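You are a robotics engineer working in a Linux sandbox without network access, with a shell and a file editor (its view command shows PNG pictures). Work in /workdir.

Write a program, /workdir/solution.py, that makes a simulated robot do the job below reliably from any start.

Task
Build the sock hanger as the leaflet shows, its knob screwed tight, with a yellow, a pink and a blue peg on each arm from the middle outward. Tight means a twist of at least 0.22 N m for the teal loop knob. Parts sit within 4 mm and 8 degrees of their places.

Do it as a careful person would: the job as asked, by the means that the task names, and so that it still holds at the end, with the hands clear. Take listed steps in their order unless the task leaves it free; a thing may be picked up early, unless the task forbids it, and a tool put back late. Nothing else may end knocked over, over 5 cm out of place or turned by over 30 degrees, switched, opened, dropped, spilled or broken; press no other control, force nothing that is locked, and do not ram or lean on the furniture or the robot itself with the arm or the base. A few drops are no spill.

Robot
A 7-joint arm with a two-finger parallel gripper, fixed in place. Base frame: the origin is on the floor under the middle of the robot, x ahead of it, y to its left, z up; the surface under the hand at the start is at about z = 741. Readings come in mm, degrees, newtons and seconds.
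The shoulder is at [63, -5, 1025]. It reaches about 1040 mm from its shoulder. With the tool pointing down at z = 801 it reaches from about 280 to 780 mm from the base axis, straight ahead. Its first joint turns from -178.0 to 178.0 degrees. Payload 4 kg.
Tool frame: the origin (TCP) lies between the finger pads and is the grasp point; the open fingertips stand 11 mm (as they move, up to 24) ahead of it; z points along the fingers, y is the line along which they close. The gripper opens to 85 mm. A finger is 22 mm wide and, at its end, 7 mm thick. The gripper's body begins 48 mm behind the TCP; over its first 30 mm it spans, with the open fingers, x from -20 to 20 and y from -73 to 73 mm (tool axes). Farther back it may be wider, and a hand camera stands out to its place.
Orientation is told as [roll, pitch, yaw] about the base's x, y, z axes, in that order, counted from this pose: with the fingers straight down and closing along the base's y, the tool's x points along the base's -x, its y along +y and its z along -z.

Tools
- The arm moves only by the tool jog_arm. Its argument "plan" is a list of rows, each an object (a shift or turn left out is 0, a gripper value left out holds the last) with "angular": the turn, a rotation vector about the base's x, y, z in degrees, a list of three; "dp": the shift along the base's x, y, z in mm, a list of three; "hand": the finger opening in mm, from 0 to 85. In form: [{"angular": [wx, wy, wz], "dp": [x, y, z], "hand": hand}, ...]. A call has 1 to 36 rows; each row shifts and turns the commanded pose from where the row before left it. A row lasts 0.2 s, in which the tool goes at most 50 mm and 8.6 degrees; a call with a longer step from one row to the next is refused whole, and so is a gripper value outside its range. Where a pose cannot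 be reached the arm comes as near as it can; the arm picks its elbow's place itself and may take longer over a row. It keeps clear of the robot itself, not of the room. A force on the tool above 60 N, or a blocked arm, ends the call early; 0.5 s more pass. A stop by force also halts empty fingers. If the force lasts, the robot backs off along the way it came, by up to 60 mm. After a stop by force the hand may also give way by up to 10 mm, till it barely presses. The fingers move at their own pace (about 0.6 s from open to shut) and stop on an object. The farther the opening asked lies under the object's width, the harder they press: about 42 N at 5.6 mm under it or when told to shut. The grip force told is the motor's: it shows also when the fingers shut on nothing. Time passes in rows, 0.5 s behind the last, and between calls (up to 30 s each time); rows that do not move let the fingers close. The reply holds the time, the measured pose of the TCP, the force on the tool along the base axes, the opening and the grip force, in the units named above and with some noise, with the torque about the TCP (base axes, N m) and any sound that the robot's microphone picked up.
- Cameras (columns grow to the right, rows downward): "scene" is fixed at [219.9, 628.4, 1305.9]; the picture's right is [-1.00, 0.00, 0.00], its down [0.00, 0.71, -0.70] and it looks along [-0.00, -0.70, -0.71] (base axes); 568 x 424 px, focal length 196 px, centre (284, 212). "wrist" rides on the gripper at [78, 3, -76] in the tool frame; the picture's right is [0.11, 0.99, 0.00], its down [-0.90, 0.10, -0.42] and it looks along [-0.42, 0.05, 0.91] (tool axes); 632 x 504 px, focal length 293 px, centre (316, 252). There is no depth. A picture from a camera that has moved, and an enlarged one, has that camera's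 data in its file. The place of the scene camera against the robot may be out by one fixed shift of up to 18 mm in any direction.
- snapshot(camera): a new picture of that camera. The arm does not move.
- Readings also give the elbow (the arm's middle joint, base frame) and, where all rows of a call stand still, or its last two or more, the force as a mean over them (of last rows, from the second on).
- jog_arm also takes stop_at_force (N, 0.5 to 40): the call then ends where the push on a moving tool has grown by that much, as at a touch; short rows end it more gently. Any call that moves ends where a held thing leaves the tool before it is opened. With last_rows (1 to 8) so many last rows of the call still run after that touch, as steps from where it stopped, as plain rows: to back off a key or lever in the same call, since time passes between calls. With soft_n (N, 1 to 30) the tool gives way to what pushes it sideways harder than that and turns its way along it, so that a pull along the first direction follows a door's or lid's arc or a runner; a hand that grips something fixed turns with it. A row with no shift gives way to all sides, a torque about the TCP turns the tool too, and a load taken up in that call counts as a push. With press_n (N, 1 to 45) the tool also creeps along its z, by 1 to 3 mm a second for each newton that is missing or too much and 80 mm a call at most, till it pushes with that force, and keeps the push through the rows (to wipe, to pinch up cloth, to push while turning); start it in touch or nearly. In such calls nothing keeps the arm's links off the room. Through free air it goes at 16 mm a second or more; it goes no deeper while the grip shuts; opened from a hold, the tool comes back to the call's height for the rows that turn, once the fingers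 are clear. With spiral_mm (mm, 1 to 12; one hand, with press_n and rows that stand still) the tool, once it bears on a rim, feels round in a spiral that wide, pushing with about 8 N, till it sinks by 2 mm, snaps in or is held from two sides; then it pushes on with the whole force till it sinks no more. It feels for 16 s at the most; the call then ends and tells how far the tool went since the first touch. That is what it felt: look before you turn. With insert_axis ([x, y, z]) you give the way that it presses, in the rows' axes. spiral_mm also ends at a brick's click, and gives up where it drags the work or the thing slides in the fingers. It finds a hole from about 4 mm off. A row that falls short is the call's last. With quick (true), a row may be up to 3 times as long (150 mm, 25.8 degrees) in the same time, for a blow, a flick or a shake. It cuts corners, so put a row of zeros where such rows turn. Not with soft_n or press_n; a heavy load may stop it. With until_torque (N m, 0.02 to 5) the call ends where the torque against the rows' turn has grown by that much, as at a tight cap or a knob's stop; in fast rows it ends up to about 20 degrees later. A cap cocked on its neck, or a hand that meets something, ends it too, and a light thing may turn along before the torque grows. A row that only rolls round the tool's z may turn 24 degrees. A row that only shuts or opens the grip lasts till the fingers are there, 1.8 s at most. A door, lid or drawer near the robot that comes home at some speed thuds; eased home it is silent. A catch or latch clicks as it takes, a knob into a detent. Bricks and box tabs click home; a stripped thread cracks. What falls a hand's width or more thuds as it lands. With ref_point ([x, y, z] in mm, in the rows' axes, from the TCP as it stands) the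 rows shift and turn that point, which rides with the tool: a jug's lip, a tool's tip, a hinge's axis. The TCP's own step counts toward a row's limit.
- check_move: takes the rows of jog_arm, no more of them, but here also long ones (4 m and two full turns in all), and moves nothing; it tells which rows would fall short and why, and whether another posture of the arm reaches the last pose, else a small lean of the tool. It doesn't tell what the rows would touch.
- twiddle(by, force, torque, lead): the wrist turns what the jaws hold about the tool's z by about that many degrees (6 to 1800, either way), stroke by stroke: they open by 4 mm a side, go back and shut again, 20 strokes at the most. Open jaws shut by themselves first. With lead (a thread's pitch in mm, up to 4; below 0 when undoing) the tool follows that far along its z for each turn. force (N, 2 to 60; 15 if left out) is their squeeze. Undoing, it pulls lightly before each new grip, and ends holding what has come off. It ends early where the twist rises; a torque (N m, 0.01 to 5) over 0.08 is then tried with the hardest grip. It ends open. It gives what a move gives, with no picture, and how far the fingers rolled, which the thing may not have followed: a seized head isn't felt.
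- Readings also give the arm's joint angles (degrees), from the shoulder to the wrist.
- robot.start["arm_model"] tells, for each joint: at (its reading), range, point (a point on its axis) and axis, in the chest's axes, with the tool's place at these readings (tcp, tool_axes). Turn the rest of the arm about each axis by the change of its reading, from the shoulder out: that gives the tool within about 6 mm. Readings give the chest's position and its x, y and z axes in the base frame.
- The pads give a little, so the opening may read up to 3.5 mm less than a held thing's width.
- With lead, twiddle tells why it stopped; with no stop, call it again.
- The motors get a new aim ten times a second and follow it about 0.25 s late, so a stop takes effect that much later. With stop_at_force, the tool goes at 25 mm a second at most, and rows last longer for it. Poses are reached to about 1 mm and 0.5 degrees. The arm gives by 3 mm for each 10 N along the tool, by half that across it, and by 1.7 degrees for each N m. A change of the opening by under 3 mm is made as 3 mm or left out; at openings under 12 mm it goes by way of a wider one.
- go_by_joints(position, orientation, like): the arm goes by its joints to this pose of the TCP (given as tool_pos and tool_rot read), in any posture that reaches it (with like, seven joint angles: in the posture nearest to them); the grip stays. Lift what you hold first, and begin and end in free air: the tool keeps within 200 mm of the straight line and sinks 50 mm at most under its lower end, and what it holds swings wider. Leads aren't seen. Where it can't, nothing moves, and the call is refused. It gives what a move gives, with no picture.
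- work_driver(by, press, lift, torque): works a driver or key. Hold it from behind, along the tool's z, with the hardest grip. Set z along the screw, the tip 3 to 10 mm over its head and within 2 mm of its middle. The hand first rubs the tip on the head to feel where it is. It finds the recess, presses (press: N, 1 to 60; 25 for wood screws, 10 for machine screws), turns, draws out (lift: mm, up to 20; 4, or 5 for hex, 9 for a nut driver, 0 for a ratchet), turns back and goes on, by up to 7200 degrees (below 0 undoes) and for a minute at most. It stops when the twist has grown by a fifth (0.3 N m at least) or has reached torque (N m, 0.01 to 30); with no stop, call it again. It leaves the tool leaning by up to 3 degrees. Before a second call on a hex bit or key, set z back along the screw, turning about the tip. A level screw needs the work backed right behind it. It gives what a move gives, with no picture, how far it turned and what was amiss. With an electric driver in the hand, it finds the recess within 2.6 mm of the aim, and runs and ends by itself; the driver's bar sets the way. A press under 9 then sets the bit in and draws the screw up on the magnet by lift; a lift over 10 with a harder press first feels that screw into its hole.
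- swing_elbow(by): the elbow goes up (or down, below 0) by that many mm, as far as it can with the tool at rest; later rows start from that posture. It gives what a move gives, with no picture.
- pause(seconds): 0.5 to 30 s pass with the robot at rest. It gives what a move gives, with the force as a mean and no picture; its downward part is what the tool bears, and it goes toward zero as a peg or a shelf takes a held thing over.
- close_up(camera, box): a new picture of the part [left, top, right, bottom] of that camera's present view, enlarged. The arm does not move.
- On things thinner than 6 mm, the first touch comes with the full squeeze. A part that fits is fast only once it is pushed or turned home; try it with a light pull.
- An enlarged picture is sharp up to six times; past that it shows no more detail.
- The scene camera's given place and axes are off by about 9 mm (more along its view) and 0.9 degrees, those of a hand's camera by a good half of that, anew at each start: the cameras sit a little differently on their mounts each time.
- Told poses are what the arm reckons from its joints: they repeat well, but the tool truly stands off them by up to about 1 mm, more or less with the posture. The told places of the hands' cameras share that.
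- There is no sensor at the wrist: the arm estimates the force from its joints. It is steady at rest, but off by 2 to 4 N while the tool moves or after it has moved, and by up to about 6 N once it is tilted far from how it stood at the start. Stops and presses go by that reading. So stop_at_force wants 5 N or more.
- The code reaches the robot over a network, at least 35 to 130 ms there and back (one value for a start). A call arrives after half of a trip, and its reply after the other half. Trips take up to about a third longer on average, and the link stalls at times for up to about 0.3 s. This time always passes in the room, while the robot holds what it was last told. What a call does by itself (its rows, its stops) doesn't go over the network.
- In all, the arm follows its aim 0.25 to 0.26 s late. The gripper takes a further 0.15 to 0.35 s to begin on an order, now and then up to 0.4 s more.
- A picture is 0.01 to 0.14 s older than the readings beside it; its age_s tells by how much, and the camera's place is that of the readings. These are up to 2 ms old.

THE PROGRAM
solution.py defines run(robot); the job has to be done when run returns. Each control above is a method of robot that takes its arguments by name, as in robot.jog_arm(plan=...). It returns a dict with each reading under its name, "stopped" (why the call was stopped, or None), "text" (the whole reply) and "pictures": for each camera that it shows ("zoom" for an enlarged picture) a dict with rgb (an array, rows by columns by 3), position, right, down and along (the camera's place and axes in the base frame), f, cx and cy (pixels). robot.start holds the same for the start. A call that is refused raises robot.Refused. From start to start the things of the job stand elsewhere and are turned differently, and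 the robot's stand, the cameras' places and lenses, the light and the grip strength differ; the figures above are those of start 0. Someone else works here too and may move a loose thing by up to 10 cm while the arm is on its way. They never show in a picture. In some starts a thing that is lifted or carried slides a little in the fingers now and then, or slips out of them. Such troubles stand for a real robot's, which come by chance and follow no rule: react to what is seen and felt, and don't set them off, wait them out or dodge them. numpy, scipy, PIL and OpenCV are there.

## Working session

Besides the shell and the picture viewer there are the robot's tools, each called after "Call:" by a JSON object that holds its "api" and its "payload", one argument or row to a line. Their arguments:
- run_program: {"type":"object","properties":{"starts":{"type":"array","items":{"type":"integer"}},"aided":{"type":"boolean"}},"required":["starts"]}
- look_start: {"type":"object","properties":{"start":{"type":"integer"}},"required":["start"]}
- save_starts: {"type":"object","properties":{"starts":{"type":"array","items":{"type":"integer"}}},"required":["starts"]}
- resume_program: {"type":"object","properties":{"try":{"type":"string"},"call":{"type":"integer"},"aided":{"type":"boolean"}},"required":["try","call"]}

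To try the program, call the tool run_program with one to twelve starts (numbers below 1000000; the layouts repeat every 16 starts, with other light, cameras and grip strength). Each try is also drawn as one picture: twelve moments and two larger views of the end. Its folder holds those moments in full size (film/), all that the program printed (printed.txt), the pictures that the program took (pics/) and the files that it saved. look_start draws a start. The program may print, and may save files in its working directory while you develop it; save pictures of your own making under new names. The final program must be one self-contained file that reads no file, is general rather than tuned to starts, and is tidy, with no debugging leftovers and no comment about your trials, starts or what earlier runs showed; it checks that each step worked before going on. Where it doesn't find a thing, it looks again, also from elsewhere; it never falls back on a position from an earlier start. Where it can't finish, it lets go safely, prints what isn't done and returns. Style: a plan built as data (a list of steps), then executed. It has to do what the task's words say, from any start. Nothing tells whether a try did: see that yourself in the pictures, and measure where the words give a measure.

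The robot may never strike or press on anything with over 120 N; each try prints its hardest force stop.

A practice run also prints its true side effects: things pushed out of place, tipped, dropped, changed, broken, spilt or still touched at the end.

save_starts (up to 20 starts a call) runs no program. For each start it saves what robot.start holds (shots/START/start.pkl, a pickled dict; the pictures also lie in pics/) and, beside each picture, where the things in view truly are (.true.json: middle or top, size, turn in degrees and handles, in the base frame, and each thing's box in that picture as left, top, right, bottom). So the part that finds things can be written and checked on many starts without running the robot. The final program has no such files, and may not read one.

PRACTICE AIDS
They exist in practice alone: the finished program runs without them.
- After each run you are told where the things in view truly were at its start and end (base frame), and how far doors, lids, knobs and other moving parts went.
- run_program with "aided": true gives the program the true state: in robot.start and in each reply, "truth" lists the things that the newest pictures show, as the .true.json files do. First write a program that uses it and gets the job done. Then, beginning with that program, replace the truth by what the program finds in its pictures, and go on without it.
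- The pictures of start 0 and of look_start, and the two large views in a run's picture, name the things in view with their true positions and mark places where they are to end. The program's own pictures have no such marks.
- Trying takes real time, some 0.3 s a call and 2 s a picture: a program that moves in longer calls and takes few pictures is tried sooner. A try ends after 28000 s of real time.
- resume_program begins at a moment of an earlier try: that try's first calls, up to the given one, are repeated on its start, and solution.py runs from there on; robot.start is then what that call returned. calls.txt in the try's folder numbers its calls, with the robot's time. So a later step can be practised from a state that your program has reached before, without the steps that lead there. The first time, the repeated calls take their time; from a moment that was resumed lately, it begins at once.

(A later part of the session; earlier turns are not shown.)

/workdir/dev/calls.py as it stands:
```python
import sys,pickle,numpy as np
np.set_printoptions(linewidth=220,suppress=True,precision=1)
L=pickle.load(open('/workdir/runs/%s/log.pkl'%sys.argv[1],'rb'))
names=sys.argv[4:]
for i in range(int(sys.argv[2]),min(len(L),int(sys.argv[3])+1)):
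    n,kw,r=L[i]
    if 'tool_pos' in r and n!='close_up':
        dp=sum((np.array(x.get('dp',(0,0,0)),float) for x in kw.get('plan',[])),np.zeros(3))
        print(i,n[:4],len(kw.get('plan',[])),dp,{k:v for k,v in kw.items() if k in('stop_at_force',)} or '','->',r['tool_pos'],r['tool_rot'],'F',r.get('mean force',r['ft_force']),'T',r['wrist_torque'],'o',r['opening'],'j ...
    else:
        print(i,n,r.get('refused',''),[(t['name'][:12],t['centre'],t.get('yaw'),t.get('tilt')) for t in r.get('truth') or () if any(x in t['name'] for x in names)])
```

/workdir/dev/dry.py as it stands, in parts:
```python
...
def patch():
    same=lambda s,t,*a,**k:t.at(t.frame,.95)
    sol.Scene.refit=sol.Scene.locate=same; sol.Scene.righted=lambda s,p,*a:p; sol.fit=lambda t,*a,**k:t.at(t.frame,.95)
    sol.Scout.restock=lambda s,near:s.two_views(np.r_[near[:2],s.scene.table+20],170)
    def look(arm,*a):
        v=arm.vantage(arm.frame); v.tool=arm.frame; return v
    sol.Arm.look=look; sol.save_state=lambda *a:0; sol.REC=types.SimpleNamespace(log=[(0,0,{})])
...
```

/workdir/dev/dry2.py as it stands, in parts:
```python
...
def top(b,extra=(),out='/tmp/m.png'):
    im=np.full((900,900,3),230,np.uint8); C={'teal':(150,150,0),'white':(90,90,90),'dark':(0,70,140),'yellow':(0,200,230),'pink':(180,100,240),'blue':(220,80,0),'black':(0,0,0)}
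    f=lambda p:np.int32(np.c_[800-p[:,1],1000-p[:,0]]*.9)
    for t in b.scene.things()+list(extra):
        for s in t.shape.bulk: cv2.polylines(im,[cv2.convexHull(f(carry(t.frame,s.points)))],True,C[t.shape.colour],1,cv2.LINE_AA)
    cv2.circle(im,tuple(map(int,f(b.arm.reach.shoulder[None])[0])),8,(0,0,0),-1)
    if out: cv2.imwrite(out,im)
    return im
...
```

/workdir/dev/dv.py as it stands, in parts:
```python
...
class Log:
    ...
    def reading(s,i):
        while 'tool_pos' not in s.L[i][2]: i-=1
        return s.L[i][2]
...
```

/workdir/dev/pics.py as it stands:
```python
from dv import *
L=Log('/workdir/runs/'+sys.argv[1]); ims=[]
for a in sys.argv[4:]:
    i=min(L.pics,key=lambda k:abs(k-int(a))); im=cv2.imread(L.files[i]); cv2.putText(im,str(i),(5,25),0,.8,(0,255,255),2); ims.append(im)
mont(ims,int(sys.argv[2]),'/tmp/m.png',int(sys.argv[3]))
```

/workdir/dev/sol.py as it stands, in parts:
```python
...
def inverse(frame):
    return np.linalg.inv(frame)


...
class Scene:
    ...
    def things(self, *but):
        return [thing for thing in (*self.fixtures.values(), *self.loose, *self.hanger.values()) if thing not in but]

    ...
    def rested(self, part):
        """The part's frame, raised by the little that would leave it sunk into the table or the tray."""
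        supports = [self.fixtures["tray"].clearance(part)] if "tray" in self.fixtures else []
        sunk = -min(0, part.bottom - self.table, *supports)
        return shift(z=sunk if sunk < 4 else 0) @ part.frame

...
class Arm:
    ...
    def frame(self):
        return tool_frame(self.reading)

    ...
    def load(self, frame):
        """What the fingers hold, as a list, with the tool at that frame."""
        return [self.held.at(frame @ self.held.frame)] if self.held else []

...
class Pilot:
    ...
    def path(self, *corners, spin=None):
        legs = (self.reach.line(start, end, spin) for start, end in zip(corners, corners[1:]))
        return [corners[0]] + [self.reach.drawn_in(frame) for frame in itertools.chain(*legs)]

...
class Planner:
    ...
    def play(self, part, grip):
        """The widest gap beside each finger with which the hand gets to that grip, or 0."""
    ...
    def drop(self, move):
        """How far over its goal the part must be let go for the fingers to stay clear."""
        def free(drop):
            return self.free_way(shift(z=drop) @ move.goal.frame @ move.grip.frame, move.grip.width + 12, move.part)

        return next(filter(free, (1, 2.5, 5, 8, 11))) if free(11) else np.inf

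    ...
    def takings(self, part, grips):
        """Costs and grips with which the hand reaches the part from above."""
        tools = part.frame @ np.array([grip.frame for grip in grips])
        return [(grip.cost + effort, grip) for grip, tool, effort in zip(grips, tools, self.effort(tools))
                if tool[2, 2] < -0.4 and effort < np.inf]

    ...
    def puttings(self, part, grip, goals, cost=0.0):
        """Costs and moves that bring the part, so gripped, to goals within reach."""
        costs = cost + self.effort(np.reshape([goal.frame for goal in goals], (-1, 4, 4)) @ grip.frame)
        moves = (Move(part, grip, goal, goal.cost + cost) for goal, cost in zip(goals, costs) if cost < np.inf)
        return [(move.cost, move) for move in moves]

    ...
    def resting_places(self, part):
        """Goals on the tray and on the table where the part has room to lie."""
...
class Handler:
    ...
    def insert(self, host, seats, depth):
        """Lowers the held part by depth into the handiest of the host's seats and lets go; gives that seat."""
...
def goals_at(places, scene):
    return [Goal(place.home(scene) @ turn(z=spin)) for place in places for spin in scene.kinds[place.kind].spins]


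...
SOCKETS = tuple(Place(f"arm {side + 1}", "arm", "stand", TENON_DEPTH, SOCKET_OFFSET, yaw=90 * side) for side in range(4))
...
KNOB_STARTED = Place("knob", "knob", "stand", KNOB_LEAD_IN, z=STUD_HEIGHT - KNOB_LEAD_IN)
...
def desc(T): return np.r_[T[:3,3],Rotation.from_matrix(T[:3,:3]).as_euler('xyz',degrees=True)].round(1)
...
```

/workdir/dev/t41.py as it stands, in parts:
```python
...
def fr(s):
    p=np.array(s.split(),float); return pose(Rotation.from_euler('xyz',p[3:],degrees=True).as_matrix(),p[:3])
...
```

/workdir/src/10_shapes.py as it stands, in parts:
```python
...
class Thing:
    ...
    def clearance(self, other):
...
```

View /tmp/m.png

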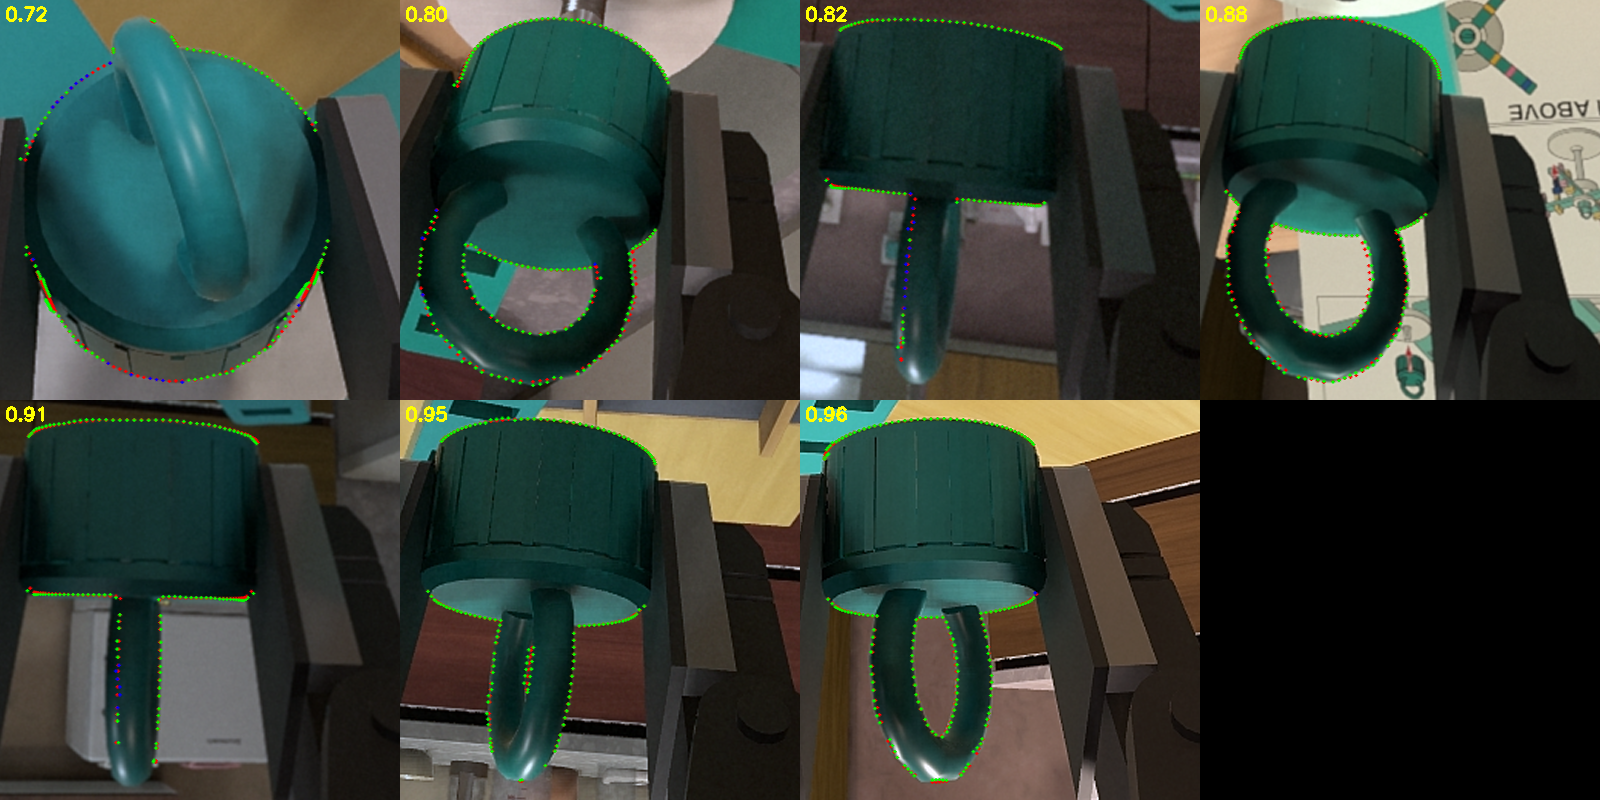

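```bash
cd /workdir && grep -h -A3 twists runs/020_start*/out.txt | grep -v "hanger\|sighting\|^--\|joints" | cut -c1-260; python3 dev/calls.py 020_start2 258 275 knob stand | cut -c1-230
```

```text
[328] twists [-0.06  0.03  0.06  0.01  0.19  0.15  0.04  0.04 -0.19 -0.07 -0.11  0.03 -0.03  0.04  0.01  0.04  0.03  0.02  0.04  0.01  0.04 -0.06  0.1   0.09  0.18  0.19  0.07  0.1   0.12  0.2   0.17  0.18  0.16
  0.13  0.06  0.15  0.11  0.06 -0.06 -0.13  0.04  0.02 -0.09  0.03  0.15  0.2   0.27  0.17  0.16  0.18  0.3   0.19  0.24  0.32  0.27  0.38  0.26  0.33  0.2   0.24  0.19  0.35  0.29  0.52  0.46  0.53] [-0.45 -0.75  1.23]
[420] twists [0.21 0.15 0.26 0.18 0.23 0.19 0.26 0.24 0.25 0.44 0.48 0.39 0.42] [-0.24 -0.24  3.24]
[303] twists [0.18 0.16 0.14 0.2  0.16 0.22 0.18 0.16 0.24 0.3  0.38 0.43 0.41 0.5  0.46] [-0.75 -1.43 -0.38]
[349] twists [ 0.02 -0.02  0.13  0.12  0.22  0.16  0.24  0.21  0.17  0.17  0.16  0.3   0.27  0.28  0.27  0.43  0.4   0.38  0.32  0.16  0.04 -0.06  0.01 -0.03  0.01 -0.02 -0.09 -0.14 -0.12 -0.04  0.   -0.01  0.
 -0.1  -0.01 -0.06 -0.06 -0.1  -0.01  0.06  0.02 -0.06 -0.02  0.   -0.02  0.01 -0.02 -0.01 -0.01  0.01 -0.01 -0.01 -0.01 -0.02 -0.01 -0.02 -0.05 -0.01 -0.17 -0.04 -0.05 -0.05 -0.06 -0.11 -0.03  0.03
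 -0.04  0.04  0.03  0.01 -0.08 -0.02 -0.12 -0.09 -0.14 -0.11 -0.1  -0.12  0.01  0.  ] [ 0.59 -2.72 -0.5 ]
[399] twists [0.25 0.24 0.18 0.11 0.18 0.26 0.41 0.46 0.44 0.37 0.43] [ 0.47 -0.17 -1.12]
[313] twists [0.09 0.08 0.01 0.02 0.09 0.17 0.1  0.04 0.08 0.07 0.06 0.08 0.15 0.13 0.21 0.17 0.16 0.19 0.2  0.3  0.15 0.27 0.27 0.2  0.31 0.21 0.25 0.31 0.36 0.47 0.39 0.45 0.53] [ 2.65 -0.99  4.65]
[368] twists [0.   0.04 0.13 0.06 0.1  0.2  0.04 0.19 0.21 0.22 0.39 0.38 0.22 0.17 0.19 0.23 0.21 0.16 0.1  0.2  0.27 0.29 0.34 0.38 0.44 0.49 0.47] [-0.95 -3.27  1.32]
[285] twists [ 0.04 -0.06  0.04  0.08  0.19  0.18  0.44  0.41  0.36  0.32  0.31  0.31  0.19  0.14  0.22  0.26  0.28  0.26  0.14  0.17  0.26  0.22  0.4   0.32  0.22  0.15  0.26  0.32  0.35  0.26  0.09  0.06  0.06
  0.18  0.11  0.33  0.29  0.3   0.48  0.42  0.43  0.29  0.32  0.31  0.39] [ 0.39 -0.53 -0.43]
258 close_up  [('sock hanger ', [590.0, 281.0, 836.0], -66.0, 0), ('teal loop kn', [590.0, 281.0, 945.0], -34.0, 0)]
259 jog_ 4 [  0.1   0.1 -11.4]  -> [590.7, 278.8, 1005.6] [-0.1, 0.0, -94.2] F [0.38, 0.28, -1.21] T [-0.07, -0.1, -0.11] o 51.7 j [27 43 -1 50  1 87 58]  
260 close_up  [('sock hanger ', [590.0, 281.0, 836.0], -66.0, 0), ('teal loop kn', [590.0, 281.0, 945.0], -34.0, 0)]
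261 jog_ 3 [  0.3   1.4 -24.2]  -> [591.1, 280.1, 981.1] [-0.1, 0.0, -93.2] F [1.94, -1.11, -1.42] T [0.15, 0.06, 0.02] o 51.7 j [27 43 -2 54  1 83 59]  
262 jog_ 5 [ -0.1   0.1 -13.7] {'stop_at_force': 7.0} -> [590.6, 280.0, 967.4] [-0.1, 0.0, -93.2] F [-0.41, 1.1, 0.41] T [-0.23, -0.21, 0.09] o 51.7 j [27 44 -2 56  1 80 58]  
263 jog_ 5 [  0.4   0.2 -14. ] {'stop_at_force': 7.0} -> [591.8, 280.4, 953.1] [0.4, -0.1, -93.2] F [1.19, -1.56, 2.09] T [0.33, -0.04, 0.01] o 51.7 j [27 44 -2 58  2 78 58]  
264 jog_ 3 [-0.8 -0.2 -3.7] {'stop_at_force': 7.0} -> [591.1, 280.7, 949.0] [-0.1, 0.0, -93.2] F [0.38, -1.09, 0.67] T [0.17, -0.27, -0.01] o 51.7 j [27 44 -2 58  1 78 58]  
265 twid 0 [0. 0. 0.]  -> [590.8, 280.1, 947.5] [0.1, -0.7, 86.3] F [0.55, 0.0, -0.58] T [0.05, 0.08, 0.02] o 46.8 j [  38   45   24   60  -18   78 -110]  
266 twid 0 [0. 0. 0.]  -> [590.6, 280.5, 946.2] [-0.6, -0.6, 86.5] F [2.19, 0.3, 0.12] T [-0.14, 0.12, 0.01] o 47.2 j [  37   44   21   61  -16   77 -112]  
267 twid 0 [0. 0. 0.]  -> [590.6, 280.1, 946.8] [0.0, 0.9, -128.5] F [1.93, -0.52, -0.48] T [0.14, 0.23, -0.01] o 46.0 j [ 22  44 -12  60   8  76  19] the twist at the wrist rose to the torque asked for 
268 jog_ 7 [0. 0. 0.]  -> [590.8, 280.3, 946.4] [-0.2, 0.1, -93.0] F [0.65, -0.24, -1.28] T [0.01, 0.07, -0.08] o 46.0 j [ 19  46 -20  58  14  78  51]  
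269 jog_ 3 [0. 0. 0.]  -> [590.8, 280.3, 946.5] [-0.3, 0.1, -93.0] F [0.41, -0.06, -1.24] T [0.05, 0.07, -0.07] o 31.3 j [ 19  46 -20  58  14  78  51]  
270 jog_ 3 [0. 0. 0.]  -> [590.7, 280.4, 946.4] [-0.1, 0.0, -94.9] F [2.26, -0.94, 1.99] T [0.15, 0.28, 0.02] o 31.3 j [ 19  46 -19  58  14  78  49]  
271 jog_ 3 [0. 0. 0.]  -> [590.8, 280.4, 946.4] [-0.1, 0.1, -97.0] F [3.6, -0.04, 1.01] T [0.17, 0.48, -0.02] o 31.5 j [ 20  46 -19  58  14  78  47]  
272 jog_ 3 [0. 0. 0.]  -> [590.8, 280.4, 946.4] [-0.1, 0.1, -98.6] F [2.78, -1.62, -0.16] T [0.24, 0.31, 0.13] o 31.5 j [ 20  46 -18  58  13  78  46]  
273 jog_ 3 [0. 0. 0.]  -> [590.8, 280.4, 946.4] [-0.1, 0.1, -100.6] F [2.67, -2.87, 1.84] T [0.37, 0.24, 0.12] o 31.5 j [ 20  46 -18  58  13  78  44]  
274 jog_ 3 [0. 0. 0.]  -> [590.8, 280.4, 946.4] [-0.1, 0.1, -102.7] F [2.79, -3.23, -0.19] T [0.43, 0.18, 0.22] o 31.5 j [ 20  46 -18  58  13  78  42]  
275 jog_ 3 [0. 0. 0.]  -> [590.8, 280.4, 946.4] [-0.1, 0.1, -104.6] F [4.32, -1.19, 0.99] T [0.23, 0.55, 0.16] o 31.5 j [ 20  46 -17  58  12  78  40]  
```

```bash
cd /workdir && python3 dev/calls.py 020_start2 284 294 knob stand | cut -c1-150; python3 dev/calls.py 020_start2 345 356 knob stand | cut -c1-150;  python3 - <<'EOF'
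import pickle
L=pickle.load(open('/workdir/runs/020_start2/log.pkl','rb'))
for i in (266,267,289): print(L[i][2]['text'][-420:].replace('\n',' | '))
for s in (0,2,4,6,7,12,13):
    L=pickle.load(open('/workdir/runs/020_start%d/log.pkl'%s,'rb'))
    i=[k for k,l in enumerate(L) if l[0]=='twiddle'][0]
    def st(rng):
        for k in rng:
            for t in L[k][2].get('truth') or ():
                if 'stand' in t['name']: return t['centre'],t['yaw']
    print(s,st(range(i,0,-1)),st(range(i,len(L))),L[i+5][2].get('grasp_force'))
EOF
cat runs/020_start2/printed.txt | head -20 | cut -c1-300
```

```text
284 jog_ 3 [0. 0. 0.]  -> [590.8, 280.4, 946.3] [-0.2, -0.2, -122.5] F [2.45, -1.31, -0.69] T [0.33, 0.23, 0.27] o 31.3 j [ 22  45 -13  58   9  78  24
285 jog_ 3 [0. 0. 0.]  -> [590.8, 280.4, 946.3] [-0.2, -0.1, -124.6] F [0.91, -0.4, -0.92] T [0.13, -0.01, 0.43] o 31.3 j [ 22  45 -13  58   9  78  22
286 jog_ 3 [0. 0. 0.]  -> [590.8, 280.3, 946.3] [-0.2, -0.1, -126.5] F [2.33, 0.17, 0.67] T [-0.08, 0.19, 0.4] o 31.3 j [ 22  45 -12  58   9  78  21] 
287 jog_ 3 [0. 0. 0.]  -> [590.9, 280.3, 946.3] [-0.2, -0.2, -128.5] F [0.11, -0.36, -1.23] T [-0.01, -0.18, 0.38] o 31.3 j [ 22  45 -12  58   8  78  
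288 jog_ 3 [0. 0. 0.]  -> [591.3, 280.0, 946.3] [-0.2, -0.2, -130.8] F [1.17, 0.03, -1.11] T [-0.2, 0.06, 0.32] o 31.3 j [ 23  45 -11  58   8  78  17]
289 jog_ 3 [0. 0. 0.]  -> [590.3, 280.0, 946.3] [-0.2, -0.2, -132.6] F [0.89, -0.45, -1.39] T [0.05, 0.18, 0.16] o 31.3 j [ 23  45 -11  58   8  78  15
290 jog_ 3 [0. 0. 0.]  -> [589.8, 281.4, 946.4] [-0.2, 0.0, -134.9] F [-0.25, 0.27, 0.06] T [0.19, 0.11, 0.04] o 31.3 j [ 23  45 -10  58   7  77  13] 
291 jog_ 3 [0. 0. 0.]  -> [592.0, 280.5, 946.5] [-0.1, 0.1, -137.0] F [3.62, 1.71, 0.63] T [-0.03, 0.22, -0.06] o 31.3 j [ 23  45 -10  58   7  77  11]
292 jog_ 3 [0. 0. 0.]  -> [592.6, 278.5, 946.3] [0.0, 0.1, -138.9] F [4.24, 0.64, -0.73] T [-0.15, 0.19, 0.01] o 31.3 j [23 45 -9 58  7 77 10]  
293 jog_ 3 [0. 0. 0.]  -> [591.0, 278.8, 946.5] [0.0, 0.0, -141.0] F [2.22, -4.32, -1.09] T [0.38, 0.35, -0.03] o 31.3 j [24 45 -9 59  6 77  8]  
294 jog_ 3 [0. 0. 0.]  -> [589.5, 280.1, 946.5] [-0.2, -0.1, -143.0] F [0.8, -3.44, -0.49] T [0.51, 0.27, 0.01] o 31.3 j [24 45 -9 58  6 77  6]  
345 jog_ 3 [0. 0. 0.]  -> [589.4, 281.0, 946.6] [0.2, 0.0, 115.1] F [-1.37, -2.43, 0.08] T [0.49, -0.09, -0.11] o 31.3 j [ 34  44  14  59 -10  78 -87]
346 jog_ 3 [0. 0. 0.]  -> [590.6, 282.2, 946.7] [0.0, 0.0, 112.9] F [3.32, 1.2, 0.17] T [0.25, 0.09, -0.1] o 31.3 j [ 35  44  15  59 -11  78 -88]  
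347 jog_ 3 [0. 0. 0.]  -> [591.8, 280.1, 946.8] [-0.2, 0.0, 110.7] F [3.86, -0.7, -0.13] T [0.35, 0.11, -0.12] o 31.3 j [ 35  44  16  59 -11  78 -90] 
348 jog_ 3 [0. 0. 0.]  -> [591.8, 278.5, 946.6] [-0.1, 0.1, 108.9] F [2.18, -2.07, -0.44] T [0.16, 0.06, 0.01] o 31.3 j [ 35  44  16  59 -11  78 -92] 
349 jog_ 3 [0. 0. 0.]  -> [590.1, 279.4, 946.6] [0.0, 0.1, 107.1] F [0.59, -2.72, -0.5] T [0.28, 0.15, 0.0] o 31.3 j [ 35  44  16  59 -12  78 -94]  
350 jog_ 3 [0. 0. 0.]  -> [590.3, 280.3, 947.2] [0.0, 0.1, 107.1] F [2.12, -1.14, -1.74] T [0.28, 0.33, 0.05] o 42.0 j [ 35  44  16  59 -12  78 -94]  
351 jog_ 6 [-0.   0.1 55. ]  -> [590.8, 280.2, 1001.5] [0.0, 0.1, 107.1] F [0.56, -0.72, -1.15] T [0.17, -0.05, -0.12] o 42.0 j [ 35  43  17  52 -11  
352 jog_ 4 [ 0.   0.  17.4]  -> [590.3, 279.8, 1019.2] [0.0, 0.1, 107.1] F [0.14, -1.01, -0.6] T [0.19, -0.06, -0.02] o 42.0 j [ 34  43  17  49 -11  9
353 jog_ 3 [0. 0. 0.]  -> [590.3, 279.8, 1019.0] [0.0, 0.1, 107.1] F [0.03, -0.71, -0.86] T [0.2, -0.06, -0.03] o 85.3 j [ 34  43  17  49 -11  90 -95]
354 close_up  [('sock hanger ', [589.0, 280.0, 836.0], 171.0, 0), ('teal loop kn', [589.0, 280.0, 938.0], -103.0, 0)]
355 jog_ 18 [-189.3   14.8  119.1]  -> [401.9, 295.4, 1138.4] [2.5, 35.9, 178.5] F [-0.28, -1.69, -0.21] T [0.29, -0.19, 0.23] o 85.3 j [ 67   6   5  
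356 close_up  [('sock hanger ', [589.0, 280.0, 836.0], 171.0, 0), ('teal loop kn', [589.0, 280.0, 938.0], -103.0, 0)]
time: 592.6 | tool_pos: [590.6, 280.5, 946.2] | tool_rot: [-0.6, -0.6, 86.5] | ft_force: [2.2, 0.5, 0.0] | mean force: [2.19, 0.3, 0.12] | wrist_torque: [-0.14, 0.12, 0.01] | opening: 47.2 | grasp_force: 0.2 | joint angles: [37.3, 44.2, 21.4, 60.6, -15.5, 76.8, -111.8] | elbow: [298.0, 174.1, 1324.9] | chest position: [-0.1, -0.2, 1024.9] | chest axes: [[1.0, 0.0, 0.0], [0.0, 1.0, 0.0], [0.0, 0.0, 1.0]] | fingers rolled: 720.0 | strokes: 5
0.9, -128.5] | ft_force: [1.9, -0.4, -0.6] | mean force: [1.93, -0.52, -0.48] | wrist_torque: [0.14, 0.23, -0.01] | opening: 46.0 | grasp_force: 0.0 | joint angles: [22.1, 44.3, -12.1, 59.6, 8.3, 76.0, 18.8] | elbow: [333.9, 105.1, 1326.9] | chest position: [-0.1, -0.2, 1024.9] | chest axes: [[1.0, 0.0, 0.0], [0.0, 1.0, 0.0], [0.0, 0.0, 1.0]] | fingers rolled: 630.0 | strokes: 6 | stopped: the twist at the wrist rose to the torque asked for
0, 946.3] | tool_rot: [-0.2, -0.2, -132.6] | ft_force: [0.9, -0.7, -0.9] | mean force: [0.89, -0.45, -1.39] | wrist_torque: [0.05, 0.18, 0.16] | opening: 31.3 | grasp_force: 41.7 | joint angles: [22.9, 45.1, -10.9, 58.0, 7.7, 77.8, 15.2] | elbow: [335.8, 110.0, 1323.0] | joints allow a turn about the tool's z of: [210.0, -180.0] | chest position: [-0.0, -0.2, 1024.9] | chest axes: [[1.0, 0.0, -0.0001], [0.0, 1.0, 0.0], [0.0001, 0.0, 1.0]]
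0 ([478.0, 185.0, 838.0], -121.0) ([478.0, 185.0, 838.0], -121.0) 41.9
2 ([590.0, 281.0, 836.0], -66.0) ([590.0, 281.0, 836.0], -66.0) 41.8
4 ([628.0, 326.0, 848.0], 115.0) ([628.0, 326.0, 848.0], 115.0) 41.6
6 ([379.0, 140.0, 826.0], 168.0) ([379.0, 140.0, 826.0], 168.0) 35.2
7 ([439.0, 232.0, 836.0], 162.0) ([439.0, 232.0, 836.0], 162.0) 24.7
12 ([699.0, 152.0, 841.0], -106.0) ([699.0, 152.0, 841.0], -106.0) 38.8
13 ([618.0, 322.0, 844.0], -145.0) ([618.0, 322.0, 844.0], -145.0) 44.8
```

```bash
cd /workdir && python3 - <<'EOF'
import pickle,glob
for d in sorted(glob.glob('/workdir/runs/0[12]*_start*/log.pkl')):
    L=pickle.load(open(d,'rb'))
    for i,l in enumerate(L[:-2]):
        p=l[1].get('plan')
        if p and p[0]=={'angular':[0,0,-2]} and 'hand' in (L[i+1][1].get('plan') or [{}])[0]:
            a,b=l[2],L[i+1][2]
            print(d.split('/')[-2],[L[k][2]['wrist_torque'][2] for k in range(i-4,i+1)],'->',b['wrist_torque'][2],'diff %.2f'%(a['wrist_torque'][2]-b['wrist_torque'][2]),'yaw %.1f'%(a['tool_rot'][2]-b['tool_rot'][2]),a['grasp_force'],'dt %.1f'%(a['time']-L[i-1][2]['time']))
EOF
```

```text
Traceback (most recent call last):
  File "<stdin>", line 8, in <module>
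KeyError: 'wrist_torque'
```

```bash
cd /workdir && python3 - <<'EOF'
import pickle,glob,numpy as np
free=[]
for d in sorted(glob.glob('/workdir/runs/0[12]*_start*/log.pkl')):
    L=pickle.load(open(d,'rb'))
    for i,l in enumerate(L[:-2]):
        p=l[1].get('plan'); q=(L[i+1][1].get('plan') or [{}])
        if p and 'hand' in q[0] and 'wrist_torque' in l[2] and 'wrist_torque' in L[i+1][2]:
            a,b=l[2],L[i+1][2]
            if p[0]=={'angular':[0,0,-2]}:
                print(d.split('/')[-2],[L[k][2].get('wrist_torque',[0,0,9])[2] for k in range(i-4,i+1)],'->',b['wrist_torque'][2],'diff %.2f'%(a['wrist_torque'][2]-b['wrist_torque'][2]),'yaw %.1f'%(a['tool_rot'][2]-b['tool_rot'][2]),a['grasp_force'])
            elif a['grasp_force']<1 and b['grasp_force']<1: free.append(a['wrist_torque'][2]-b['wrist_torque'][2])
print(len(free),np.std(free))
EOF
```

```text
015_start0 [9, 0.34, 0.49, 9, 0.72] -> 0.11 diff 0.61 yaw 1.0 42.1
016_start0 [0.23, 0.36, 0.41, 0.54, 0.47] -> 0.07 diff 0.40 yaw 1.0 41.6
016_start1 [0.2, 0.37, 0.36, 0.53, 0.77] -> 0.21 diff 0.56 yaw 1.0 26.5
016_start6 [0.38, 0.34, 0.38, 0.49, 0.5] -> -0.09 diff 0.59 yaw 1.0 33.8
019_start13 [0.34, 0.32, 0.44, 0.51, 0.46] -> 0.08 diff 0.38 yaw 0.5 43.1
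019_start15 [0.34, 0.4, 0.45, 0.5, 0.48] -> -0.14 diff 0.62 yaw 1.1 38.0
019_start3 [0.3, 0.36, 0.4, 0.48, 0.46] -> 0.07 diff 0.39 yaw 0.5 38.1
019_start8 [0.4, 0.31, 0.29, 0.43, 0.62] -> 0.17 diff 0.45 yaw 0.3 41.2
019_start9 [0.3, 0.44, 0.38, 0.41, 0.65] -> 0.0 diff 0.65 yaw 1.0 41.5
020_start0 [0.35, 0.29, 0.52, 0.46, 0.53] -> 0.07 diff 0.46 yaw 1.1 42.3
020_start12 [0.25, 0.44, 0.48, 0.39, 0.42] -> 0.18 diff 0.24 yaw 0.7 38.7
020_start13 [0.38, 0.43, 0.41, 0.5, 0.46] -> 0.11 diff 0.35 yaw 0.5 44.6
020_start2 [-0.11, -0.1, -0.12, 0.01, 0.0] -> 0.05 diff -0.05 yaw 0.0 42.0
020_start2 [0.41, 0.46, 0.44, 0.37, 0.43] -> -0.07 diff 0.50 yaw 1.0 39.7
020_start4 [0.36, 0.47, 0.39, 0.45, 0.53] -> 0.07 diff 0.46 yaw 0.5 41.4
020_start6 [0.34, 0.38, 0.44, 0.49, 0.47] -> -0.09 diff 0.56 yaw 1.1 34.0
020_start7 [0.43, 0.29, 0.32, 0.31, 0.39] -> 0.1 diff 0.29 yaw 0.5 24.2
495 0.01943129819271315
```

```bash
cd /workdir && python3 - <<'EOF'
import pickle,glob
for d in sorted(glob.glob('/workdir/runs/019_start*/log.pkl')+glob.glob('/workdir/runs/020_start*/log.pkl')):
    L=pickle.load(open(d,'rb'))
    I=[k for k,l in enumerate(L) if l[0]=='twiddle']
    if not I: continue
    def st(rng,n='stand'):
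        for k in rng:
            for t in L[k][2].get('truth') or ():
                if n in t['name'] and L[k][0]=='close_up': return t['centre'],t['yaw']
    print(d.split('/')[-2],st(range(I[0],0,-1)),st(range(I[0],len(L))),[L[i][2]['fingers rolled'] for i in I], sum(l[1].get('plan',[0])[0]=={'angular':[0,0,-2]} for l in L))
EOF
```

```text
019_start13 ([618.0, 322.0, 844.0], -144.0) ([618.0, 322.0, 844.0], -145.0) [720.0, 720.0, 720.0, 115.0] 24
019_start15 ([637.0, 309.0, 838.0], 83.0) ([638.0, 308.0, 838.0], 74.0) [720.0, 720.0, 465.0] 72
019_start3 ([571.0, 193.0, 843.0], -109.0) ([571.0, 193.0, 843.0], -110.0) [720.0, 720.0, 720.0, 273.0] 11
019_start8 ([514.0, 283.0, 849.0], -147.0) ([514.0, 283.0, 849.0], -147.0) [720.0, 720.0, 376.0] 8
019_start9 ([545.0, 180.0, 829.0], 30.0) ([545.0, 180.0, 829.0], 30.0) [720.0, 720.0, 463.0] 20
020_start0 ([478.0, 185.0, 838.0], -121.0) ([478.0, 185.0, 838.0], -127.0) [720.0, 720.0, 412.0] 66
020_start12 ([699.0, 152.0, 841.0], -106.0) ([699.0, 152.0, 841.0], -106.0) [720.0, 720.0, 720.0, 295.0] 13
020_start13 ([618.0, 322.0, 844.0], -145.0) ([618.0, 322.0, 844.0], -145.0) [720.0, 720.0, 720.0, 115.0] 15
020_start2 ([590.0, 281.0, 836.0], -66.0) ([589.0, 280.0, 836.0], 171.0) [720.0, 720.0, 630.0, 0.0] 91
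020_start4 ([628.0, 326.0, 848.0], 115.0) ([628.0, 326.0, 848.0], 113.0) [720.0, 720.0, 362.0] 33
020_start6 ([379.0, 140.0, 826.0], 168.0) ([379.0, 140.0, 826.0], 167.0) [720.0, 720.0, 381.0] 27
020_start7 ([439.0, 232.0, 836.0], 162.0) ([441.0, 232.0, 836.0], 159.0) [720.0, 720.0, 535.0] 45
```

```bash
cd /workdir && grep "stock" runs/020_start5/out.txt | tail -3; grep stock runs/020_start11/out.txt | tail -3; cat dev/dry.py dev/dry3.py dev/t37.py dev/show.sh; sed -n '/^def top/,/^$/p' dev/dry2.py | head -14
```

```text
[58] stock cover [ 675.6  541.3  766.    -0.6    1.4 -178. ] 0.99
[58] stock knob [640.1 415.8 773.6 -13.9  87.9  41.3] 0.88
[174] stock arm [ 587.8  602.8  770.4 -169.6    3.8  152.9] 0.91
[39] stock cover [659.6 695.1 757.9   0.8  -0.7   3.4] 0.98
[47] stock knob [653.3 552.6 765.8  -2.4  88.3  13.2] 0.76
[232] stock knob [620.3 637.6 767.4  90.4  53.5  18.3] 0.84
# dry run of the control flow and the planner; vision says what is believed
from dv import *
import time,types
class Fake:
    class Refused(Exception): pass
    def __init__(s,b,r): s.b=b; s.T=toolof(r); s.r=dict(r); s.open=85.; s.calls=0; s.worst=0; s.short=0
    def read(s,stopped=None):
        s.calls+=1; r=dict(s.r); r.update({'tool_pos':s.T[:3,3].copy(),'tool_rot':Rotation.from_matrix((s.T@DOWN)[:3,:3]).as_euler('xyz',degrees=True),'opening':s.open,'ft_force':[0,0,0],'mean force':[0,0,0],'wrist_torque':[0,0,.6],'stopped':stopped,'joint angles':s.b.arm.reach.joints(s.T)}); return r
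    def jog_arm(s,plan,**kw):
        assert 1<=len(plan)<=36
        for row in plan:
            dp,w=np.array(row.get('dp',(0,0,0))),np.array(row.get('angular',(0,0,0))); assert np.linalg.norm(dp)<=50 and np.linalg.norm(w)<=8.6
            s.T=pose(turn(*w)[:3,:3]@s.T[:3,:3],s.T[:3,3]+dp); R=s.b.arm.reach
            if np.linalg.norm(R.wrist(s.T))>R.upper+R.fore: s.short+=1
            if 'hand' in row:
                m=s.b.handler.move; s.open=row['hand']
                if row['hand']==0 and (m and gap(m.part.frame@m.grip.frame,s.T)[0]<3): s.open=m.grip.width
        return s.read()
    def go_by_joints(s,position,orientation,like): s.T=toolof({'tool_pos':position,'tool_rot':orientation}); return s.read()
    def twiddle(s,**kw): return s.read('twist')
def patch():
    same=lambda s,t,*a,**k:t.at(t.frame,.95)
    sol.Scene.refit=sol.Scene.locate=same; sol.Scene.righted=lambda s,p,*a:p; sol.fit=lambda t,*a,**k:t.at(t.frame,.95)
    sol.Scout.restock=lambda s,near:s.two_views(np.r_[near[:2],s.scene.table+20],170)
    def look(arm,*a):
        v=arm.vantage(arm.frame); v.tool=arm.frame; return v
    sol.Arm.look=look; sol.save_state=lambda *a:0; sol.REC=types.SimpleNamespace(log=[(0,0,{})])
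def load(layout,d=None,call=None):
    d=d or (glob.glob('/workdir/runs/019_start%d'%layout) or glob.glob('/workdir/runs/016_start%d'%layout))[0]
    ns=sorted(int(os.path.basename(f)[5:-4]) for f in glob.glob(d+'/state[0-9]*.pkl'))
    scout=state(d,call or ns[0]); b=Builder.__new__(Builder); b.scout=scout; b.arm,b.scene,b.pilot=scout.arm,scout.scene,scout.pilot; b.handler=Handler(scout); b.planner=b.handler.planner; b.clamped=False
    for t in b.scene.things():
        u,_,v=np.linalg.svd(t.frame[:3,:3]); t.frame=pose(u@v,t.frame[:3,3])
    for t in b.scene.loose:
        if not hangs(t): t.frame=b.scene.rested(t)
    b.arm.robot=Fake(b,b.arm.reading); b.arm.reading=b.arm.robot.read(); return b
def play(b,steps=PLAN[1:],tag=''):
    out=[]; t0=time.time()
    def note(*a):
        if a[0]=='take': out.append('%s(%.1f,p%g,s%.1f)'%(a[1][0],a[6],a[7],b.arm.reach.strain(a[2]@a[4])))
        if a[0]=='set down': out.append('DOWN%s'%desc(a[1]).round().astype(int))
    sol.note=note; sol.print=lambda *a:out.append('!'+a[0])
    try:
        for step in steps: b.perform(step)
        b.stand_clear(); res='ok'
    except Trouble as e: res='FAIL '+str(e)
    print(tag,res,'%.0fs'%(time.time()-t0),'short',b.arm.robot.short,*out,flush=True); return res
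if __name__=='__main__':
    patch()
    for l in map(int,sys.argv[1:]): play(load(l),tag=l)
from dry2 import *
def toss(b,rng,part,lie,far=100,around=None):
    sc=b.scene
    for _ in range(300):
        xy=(part.middle if around is None else around)[:2]+rng.uniform(30,far)*unit(rng.normal(size=2))
        R=turn(z=rng.uniform(0,360))@lie; t=part.at(shift(*xy,0)@R@shift(*-part.shape.middle)); t.frame=shift(z=sc.table-t.bottom)@t.frame
        for z in (0.2,10.5*sc.scale,37*sc.scale):
            u=t.at(shift(z=z)@t.frame)
            if sc.clearance(u,part)>0 and (z<20 or part.kind=='arm'): part.frame=u.frame; return
if __name__=='__main__':
    patch(); mode=sys.argv[1]
    for seed in range(int(sys.argv[2]),int(sys.argv[3])):
        for l in map(int,sys.argv[4:] or range(16)):
            b,rng=shuffled(l,seed); sc=b.scene; kind={'a':'arm','u':'arm','k':'knob','c':'cover','p':'yellow peg'}[mode]
            ps=[t for t in sc.loose if t.kind==kind]; part=ps[rng.integers(len(ps))]
            lie={'a':[turn(y=9),turn(x=90),turn(x=-90)],'u':[turn(x=180)],'k':[turn(y=90)@turn(z=rng.uniform(0,180))],'c':[turn()],'p':[turn(y=90)]}[mode]
            steps=PLAN[1:3] if kind=='arm' else PLAN[1:5]
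            if mode=='p':
                later=b.foresee((*SOCKETS,COVER,KNOB)); sc.loose,sc.hanger=later.scene.loose,later.scene.hanger; steps=PLAN[6:7]
            toss(b,rng,part,lie[rng.integers(len(lie))],150 if mode=='p' else 100); p0=desc(part.frame).round()
            if play(b,steps,tag='%s %d/%d %s'%(mode,l,seed,p0))!='ok': top(b,out='/tmp/f_%s%d_%d.png'%(mode,l,seed))
from dry3 import *
import traceback
def case(mode,l,seed):
    b,rng=shuffled(l,seed); sc=b.scene; kind={'a':'arm','u':'arm','k':'knob','c':'cover','p':'yellow peg'}[mode]
    ps=[t for t in sc.loose if t.kind==kind]; part=ps[rng.integers(len(ps))]
    lie={'a':[turn(y=9),turn(x=90),turn(x=-90)],'u':[turn(x=180)],'k':[turn(y=90)@turn(z=rng.uniform(0,180))],'c':[turn()],'p':[turn(y=90)]}[mode]
    toss(b,rng,part,lie[rng.integers(len(lie))],100); return b,part
patch(); sol.note=lambda *a:0; ims=[]
for c in (('a',8,2),('u',14,1)):
    b,_=case(*c)
    try: b.mount(*SOCKETS)
    except Trouble as e:
        fs=[f for f,_ in traceback.walk_tb(e.__traceback__)]; print([f.f_code.co_name for f in fs]); L=fs[-2].f_locals
        ex=b.pilot.moving(L['start'])+(b.pilot.moving(L['end']) if 'end' in L else []); ims.append(top(b,ex)); print(desc(L['start']),b.pilot.room(L['start']))
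b,part=case('k',2,1); P=b.foresee((*SOCKETS,COVER)); k=b.scene.kinds['knob']; stops=P.resting_places(part)
for c,g in P.takings(part,k.grips+k.holds):
    if P.play(part,g): pu=P.puttings(part,g,stops); print(desc(part.frame@g.frame),round(g.width),c,P.play(part,g),len(pu),sum(P.drop(m)<99 for _,m in pu))
if ims: cv2.imwrite('/tmp/m.png',np.hstack(ims)[:700])
cat /tmp/a.txt /tmp/b.txt | sed -E 's/ [a-z]\([01]\.[0-9],p10,s0\.[0-9]\)//g; s/!Trying again to[^,]*, as/!/g; s/ +/ /g' | cut -c1-${1:-230}
def top(b,extra=(),out='/tmp/m.png'):
    im=np.full((900,900,3),230,np.uint8); C={'teal':(150,150,0),'white':(90,90,90),'dark':(0,70,140),'yellow':(0,200,230),'pink':(180,100,240),'blue':(220,80,0),'black':(0,0,0)}
    f=lambda p:np.int32(np.c_[800-p[:,1],1000-p[:,0]]*.9)
    for t in b.scene.things()+list(extra):
        for s in t.shape.bulk: cv2.polylines(im,[cv2.convexHull(f(carry(t.frame,s.points)))],True,C[t.shape.colour],1,cv2.LINE_AA)
    cv2.circle(im,tuple(map(int,f(b.arm.reach.shoulder[None])[0])),8,(0,0,0),-1)
    if out: cv2.imwrite(out,im)
    return im
def shuffled(l,seed):
    rng=np.random.default_rng(seed*16+l); b=load(l); sc=b.scene
    sc.loose=[t for t in sc.loose if t.kind not in PEGS]+[Thing(k,sc.kinds[k].shape,h) for k,h in zip(map(str,rng.permutation(4*PEGS)),sc.hooks(sc.fixtures['rack']))]
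    if seed: sc.move_hanger(sc.stand.frame@turn(z=rng.uniform(-45,45)))
    return b,rng
if __name__=='__main__':
```

```bash
cd /workdir && cat > dev/t47.py <<'EOF'
from dry3 import *
from t41 import fr
patch(); sol.note=lambda *a:0; ims=[]
def cases():
    b=load(5,'/workdir/runs/020_start5',174); p=[t for t in b.scene.loose if t.kind=='arm']; print(len(p)); p=p[-1]; p.frame=fr('587.8 602.8 770.4 -169.6 3.8 152.9'); yield b,p,goals_at([s for s in SOCKETS if s.name not in b.scene.hanger],b.scene)
    b=load(11,'/workdir/runs/020_start11',232); p=[t for t in b.scene.loose if t.kind=='knob'][0]; p.frame=fr('620.3 637.6 767.4 90.4 53.5 18.3'); yield b,p,goals_at([KNOB_STARTED],b.scene)
if __name__=='__main__':
  for b,p,goals in cases():
    p.frame=b.scene.rested(p); P=b.planner; k=b.scene.kinds[p.kind]; T=P.takings(p,k.grips+k.holds); stops=P.resting_places(p)
    print(len(T),'takings',len(stops),'stops',[(t.kind,round(t.clearance(p),1)) for t in b.scene.things(p) if t.clearance(p)<20])
    for c,g in T:
        if P.play(p,g): pu=P.puttings(p,g,stops); print(desc(p.frame@g.frame),round(g.width),round(c,1),P.play(p,g),len(pu),sum(P.drop(m)<99 for _,m in pu))
    ims.append(top(b)[100:700,:700])
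  cv2.imwrite('/tmp/m2.png',np.hstack(ims))
EOF
python3 dev/t47.py | head -40;  python3 dev/pics.py 020_start5 2 500 172 174; cp /tmp/m.png /tmp/m3.png; python3 dev/pics.py 020_start11 2 500 230 232; python3 -c "
import cv2,numpy as np
a,b,c=[cv2.imread('/tmp/m%s.png'%k) for k in ('2','3','')]
r=np.hstack([b,c]); r=cv2.resize(r,(1400,r.shape[0]*1400//r.shape[1])); cv2.imwrite('/tmp/m.png',np.vstack([a,r]))"
```

```text
1
68 takings 318 stops [('tray', np.float64(1.3))]
[ 482.98  647.83  779.73 -161.48  -42.39  -38.91] 25 5.8 2.5 18 2
82 takings 264 stops [('tray', np.float64(0.2))]
```

View /tmp/m.png

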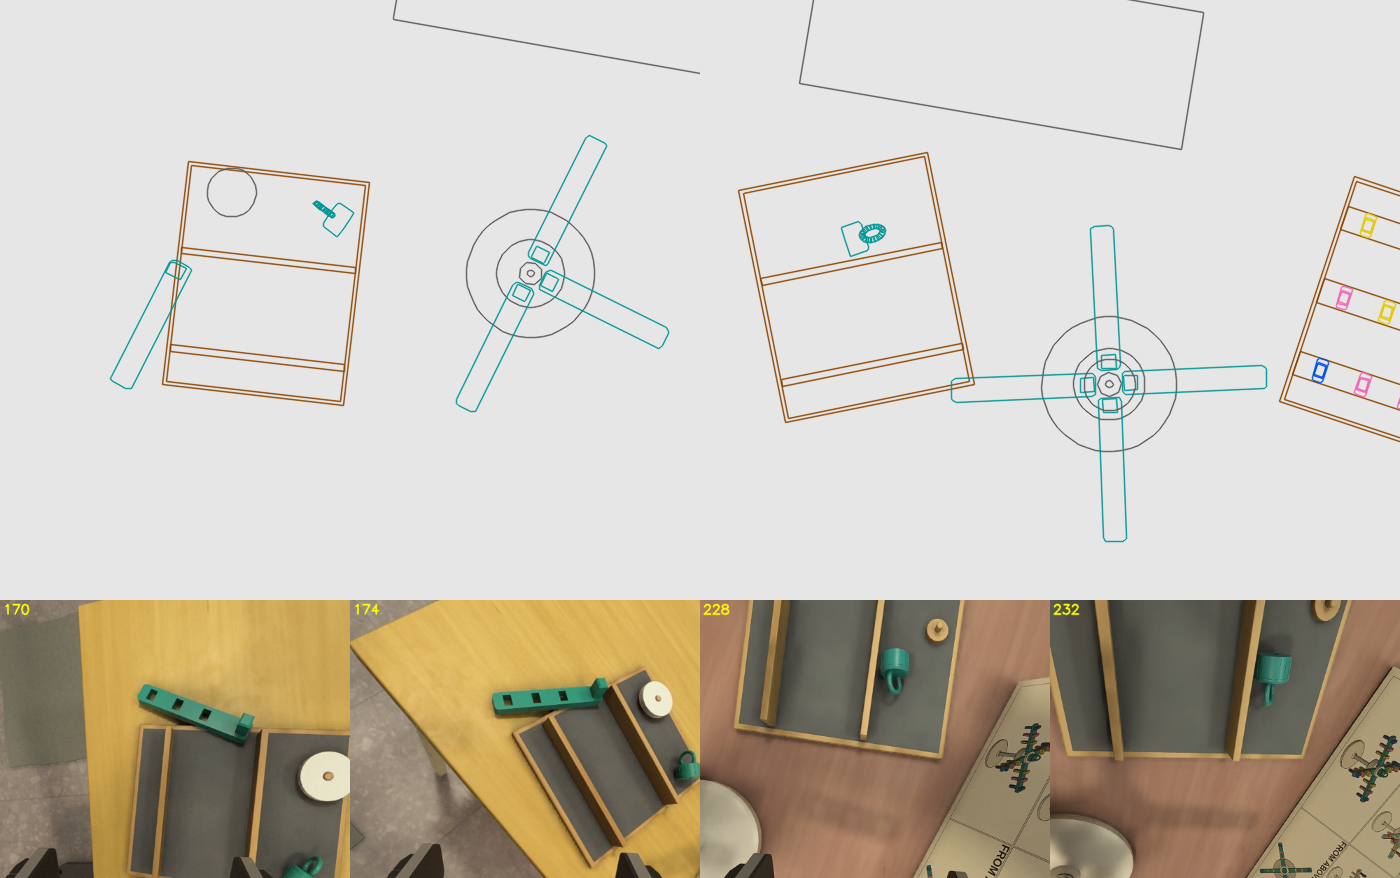

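```bash
cd /workdir && python3 dev/calls.py 020_start1 166 173 stand | cut -c1-200; python3 - <<'EOF'
import sys; sys.path.insert(0,'dev')
from dry import *
L=Log('/workdir/runs/020_start1')
for i in (170,171,172): print(L.reading(i)['elbow'])
m=L.L[0][2]['arm_model']; print(m['point'],m['tcp'])
for l in range(16):
    b=load(l); sc=b.scene; T=inverse(sc.fixtures['tray'].frame)
    print(l,[(t.kind,((T@t.frame)[:3,3]/sc.scale).round().astype(int).tolist()) for t in sc.loose if t.kind in('cover','knob')],end='; ')
r=b.arm.reach; print(r.upper,r.fore,r.hand)
EOF
grep "set down\|take" runs/020_start1/out.txt | tail -8 | head -4 | cut -c1-150
```

```text
166 jog_ 3 [ 0.4  2.3 -2.6] {'stop_at_force': 7.0} -> [569.5, 483.6, 803.3] [56.5, 0.0, -15.6] F [-0.63, 0.5, 0.58] T [-0.07, -0.12, -0.24] o 31.6 j [  45   60   27   96 -118   58 -132]  
167 jog_ 3 [0. 0. 0.]  -> [569.6, 483.4, 805.4] [57.0, 0.3, -15.6] F [-1.05, -0.12, 1.92] T [0.11, -0.05, -0.09] o 14.0 j [  44   60   27   96 -118   59 -132]  
168 jog_ 7 [ 0.  0. 44.]  -> [569.6, 483.8, 847.7] [56.7, 0.5, -15.6] F [0.35, -0.06, -0.97] T [0.32, 0.05, -0.02] o 13.2 j [  45   55   28   96 -114   58 -137]  
169 jog_ 8 [  0.    0.  180.2]  -> [569.2, 483.4, 1027.1] [56.7, 0.3, -15.8] F [0.54, 0.57, -1.05] T [0.26, 0.05, 0.02] o 13.2 j [  48   37   34   90  -91   55 -164]  
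170 jog_ 36 [ 96.5 -13.2  30.4]  -> [664.7, 470.0, 1057.0] [-83.0, 0.1, -163.4] F [0.49, -0.27, -0.28] T [0.13, 0.07, -0.04] o 13.2 j [  18   74   18   26 -100   96    9]  
171 jog_ 1 [0. 0. 0.]  -> [664.6, 470.1, 1057.0] [-83.0, 0.0, -163.4] F [0.75, -0.47, -0.22] T [0.12, 0.07, -0.03] o 13.2 j [  18   74   18   26 -100   96    9]  
172 jog_ 12 [-137.9  -41.2 -228.8]  -> [669.2, 473.1, 872.1] [-82.0, 3.0, -163.0] F [-1.4, -0.2, 0.6] T [0.05, -0.07, -0.31] o 13.2 j [ 17  91  18  17 -99  92  21] stopped in row 7: the arm was blocke
173 jog_ 8 [  0.    0.  185.2]  -> [668.1, 473.3, 1055.4] [-82.0, 2.8, -163.0] F [0.32, 0.54, -0.32] T [0.15, 0.18, -0.05] o 13.2 j [ 17  75  18  22 -99  95  10]  
[446.9, 116.9, 1141.1]
[446.9, 116.9, 1141.1]
[465.0, 114.9, 1011.9]
[[60.0, 0.0, -128.4], [60.2, -5.4, 0.0], [123.0, -8.8, 200.9], [188.7, -0.5, 400.7], [366.8, -106.0, 375.0], [455.7, -162.3, 362.6], [455.9, -162.0, 195.1]] [456.0, -162.0, 53.1]
0 [('cover', [98, 48, 8]), ('knob', [92, -50, 0])]; 1 [('cover', [98, 48, 8]), ('knob', [62, -24, 16])]; 2 [('cover', [98, 48, 8]), ('knob', [121, -174, -9])]; 3 [('cover', [98, 48, 8]), ('knob', [97, -91, 16])]; 4 [('cover', [98, 48, 8]), ('knob', [106, -53, 0])]; 5 [('cover', [99, 49, 6]), ('knob', [77, -81, 16])]; 6 [('cover', [98, 48, 8]), ('knob', [87, -112, 16])]; 7 [('cover', [99, 48, 7]), ('knob', [112, -113, 16])]; 8 [('cover', [98, 48, 7]), ('knob', [106, -44, 0])]; 9 [('cover', [98, 48, 8]), ('knob', [107, -52, 0])]; 10 [('cover', [99, 48, 7]), ('knob', [76, -89, 16])]; 11 [('cover', [98, 48, 8]), ('knob', [65, -84, 16])]; 12 [('cover', [97, 47, 9]), ('knob', [-24, -137, 8])]; 13 [('cover', [98, 48, 8]), ('knob', [110, -49, 0])]; 14 [('cover', [97, 47, 8]), ('knob', [84, -44, 0])]; 15 [('cover', [98, 48, 7]), ('knob', [92, -61, 0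])]; 420.8040874326199 314.4048027622988 309.50006462034867
[156] take arm [ 474.5  535.1  796.8 -179.9    0.2  -16. ] grip [105.   23.1  -7.2 -57.    0.  180. ] 11.81 7.05 10
[168] set down [ 620.3  482.1  793.6   39.9    0.1 -163.3]
[172] set down [ 620.3  482.1  793.6   39.9    0.1 -163.3]
[175] set down [ 620.3  482.1  793.6   39.9    0.1 -163.3]
```

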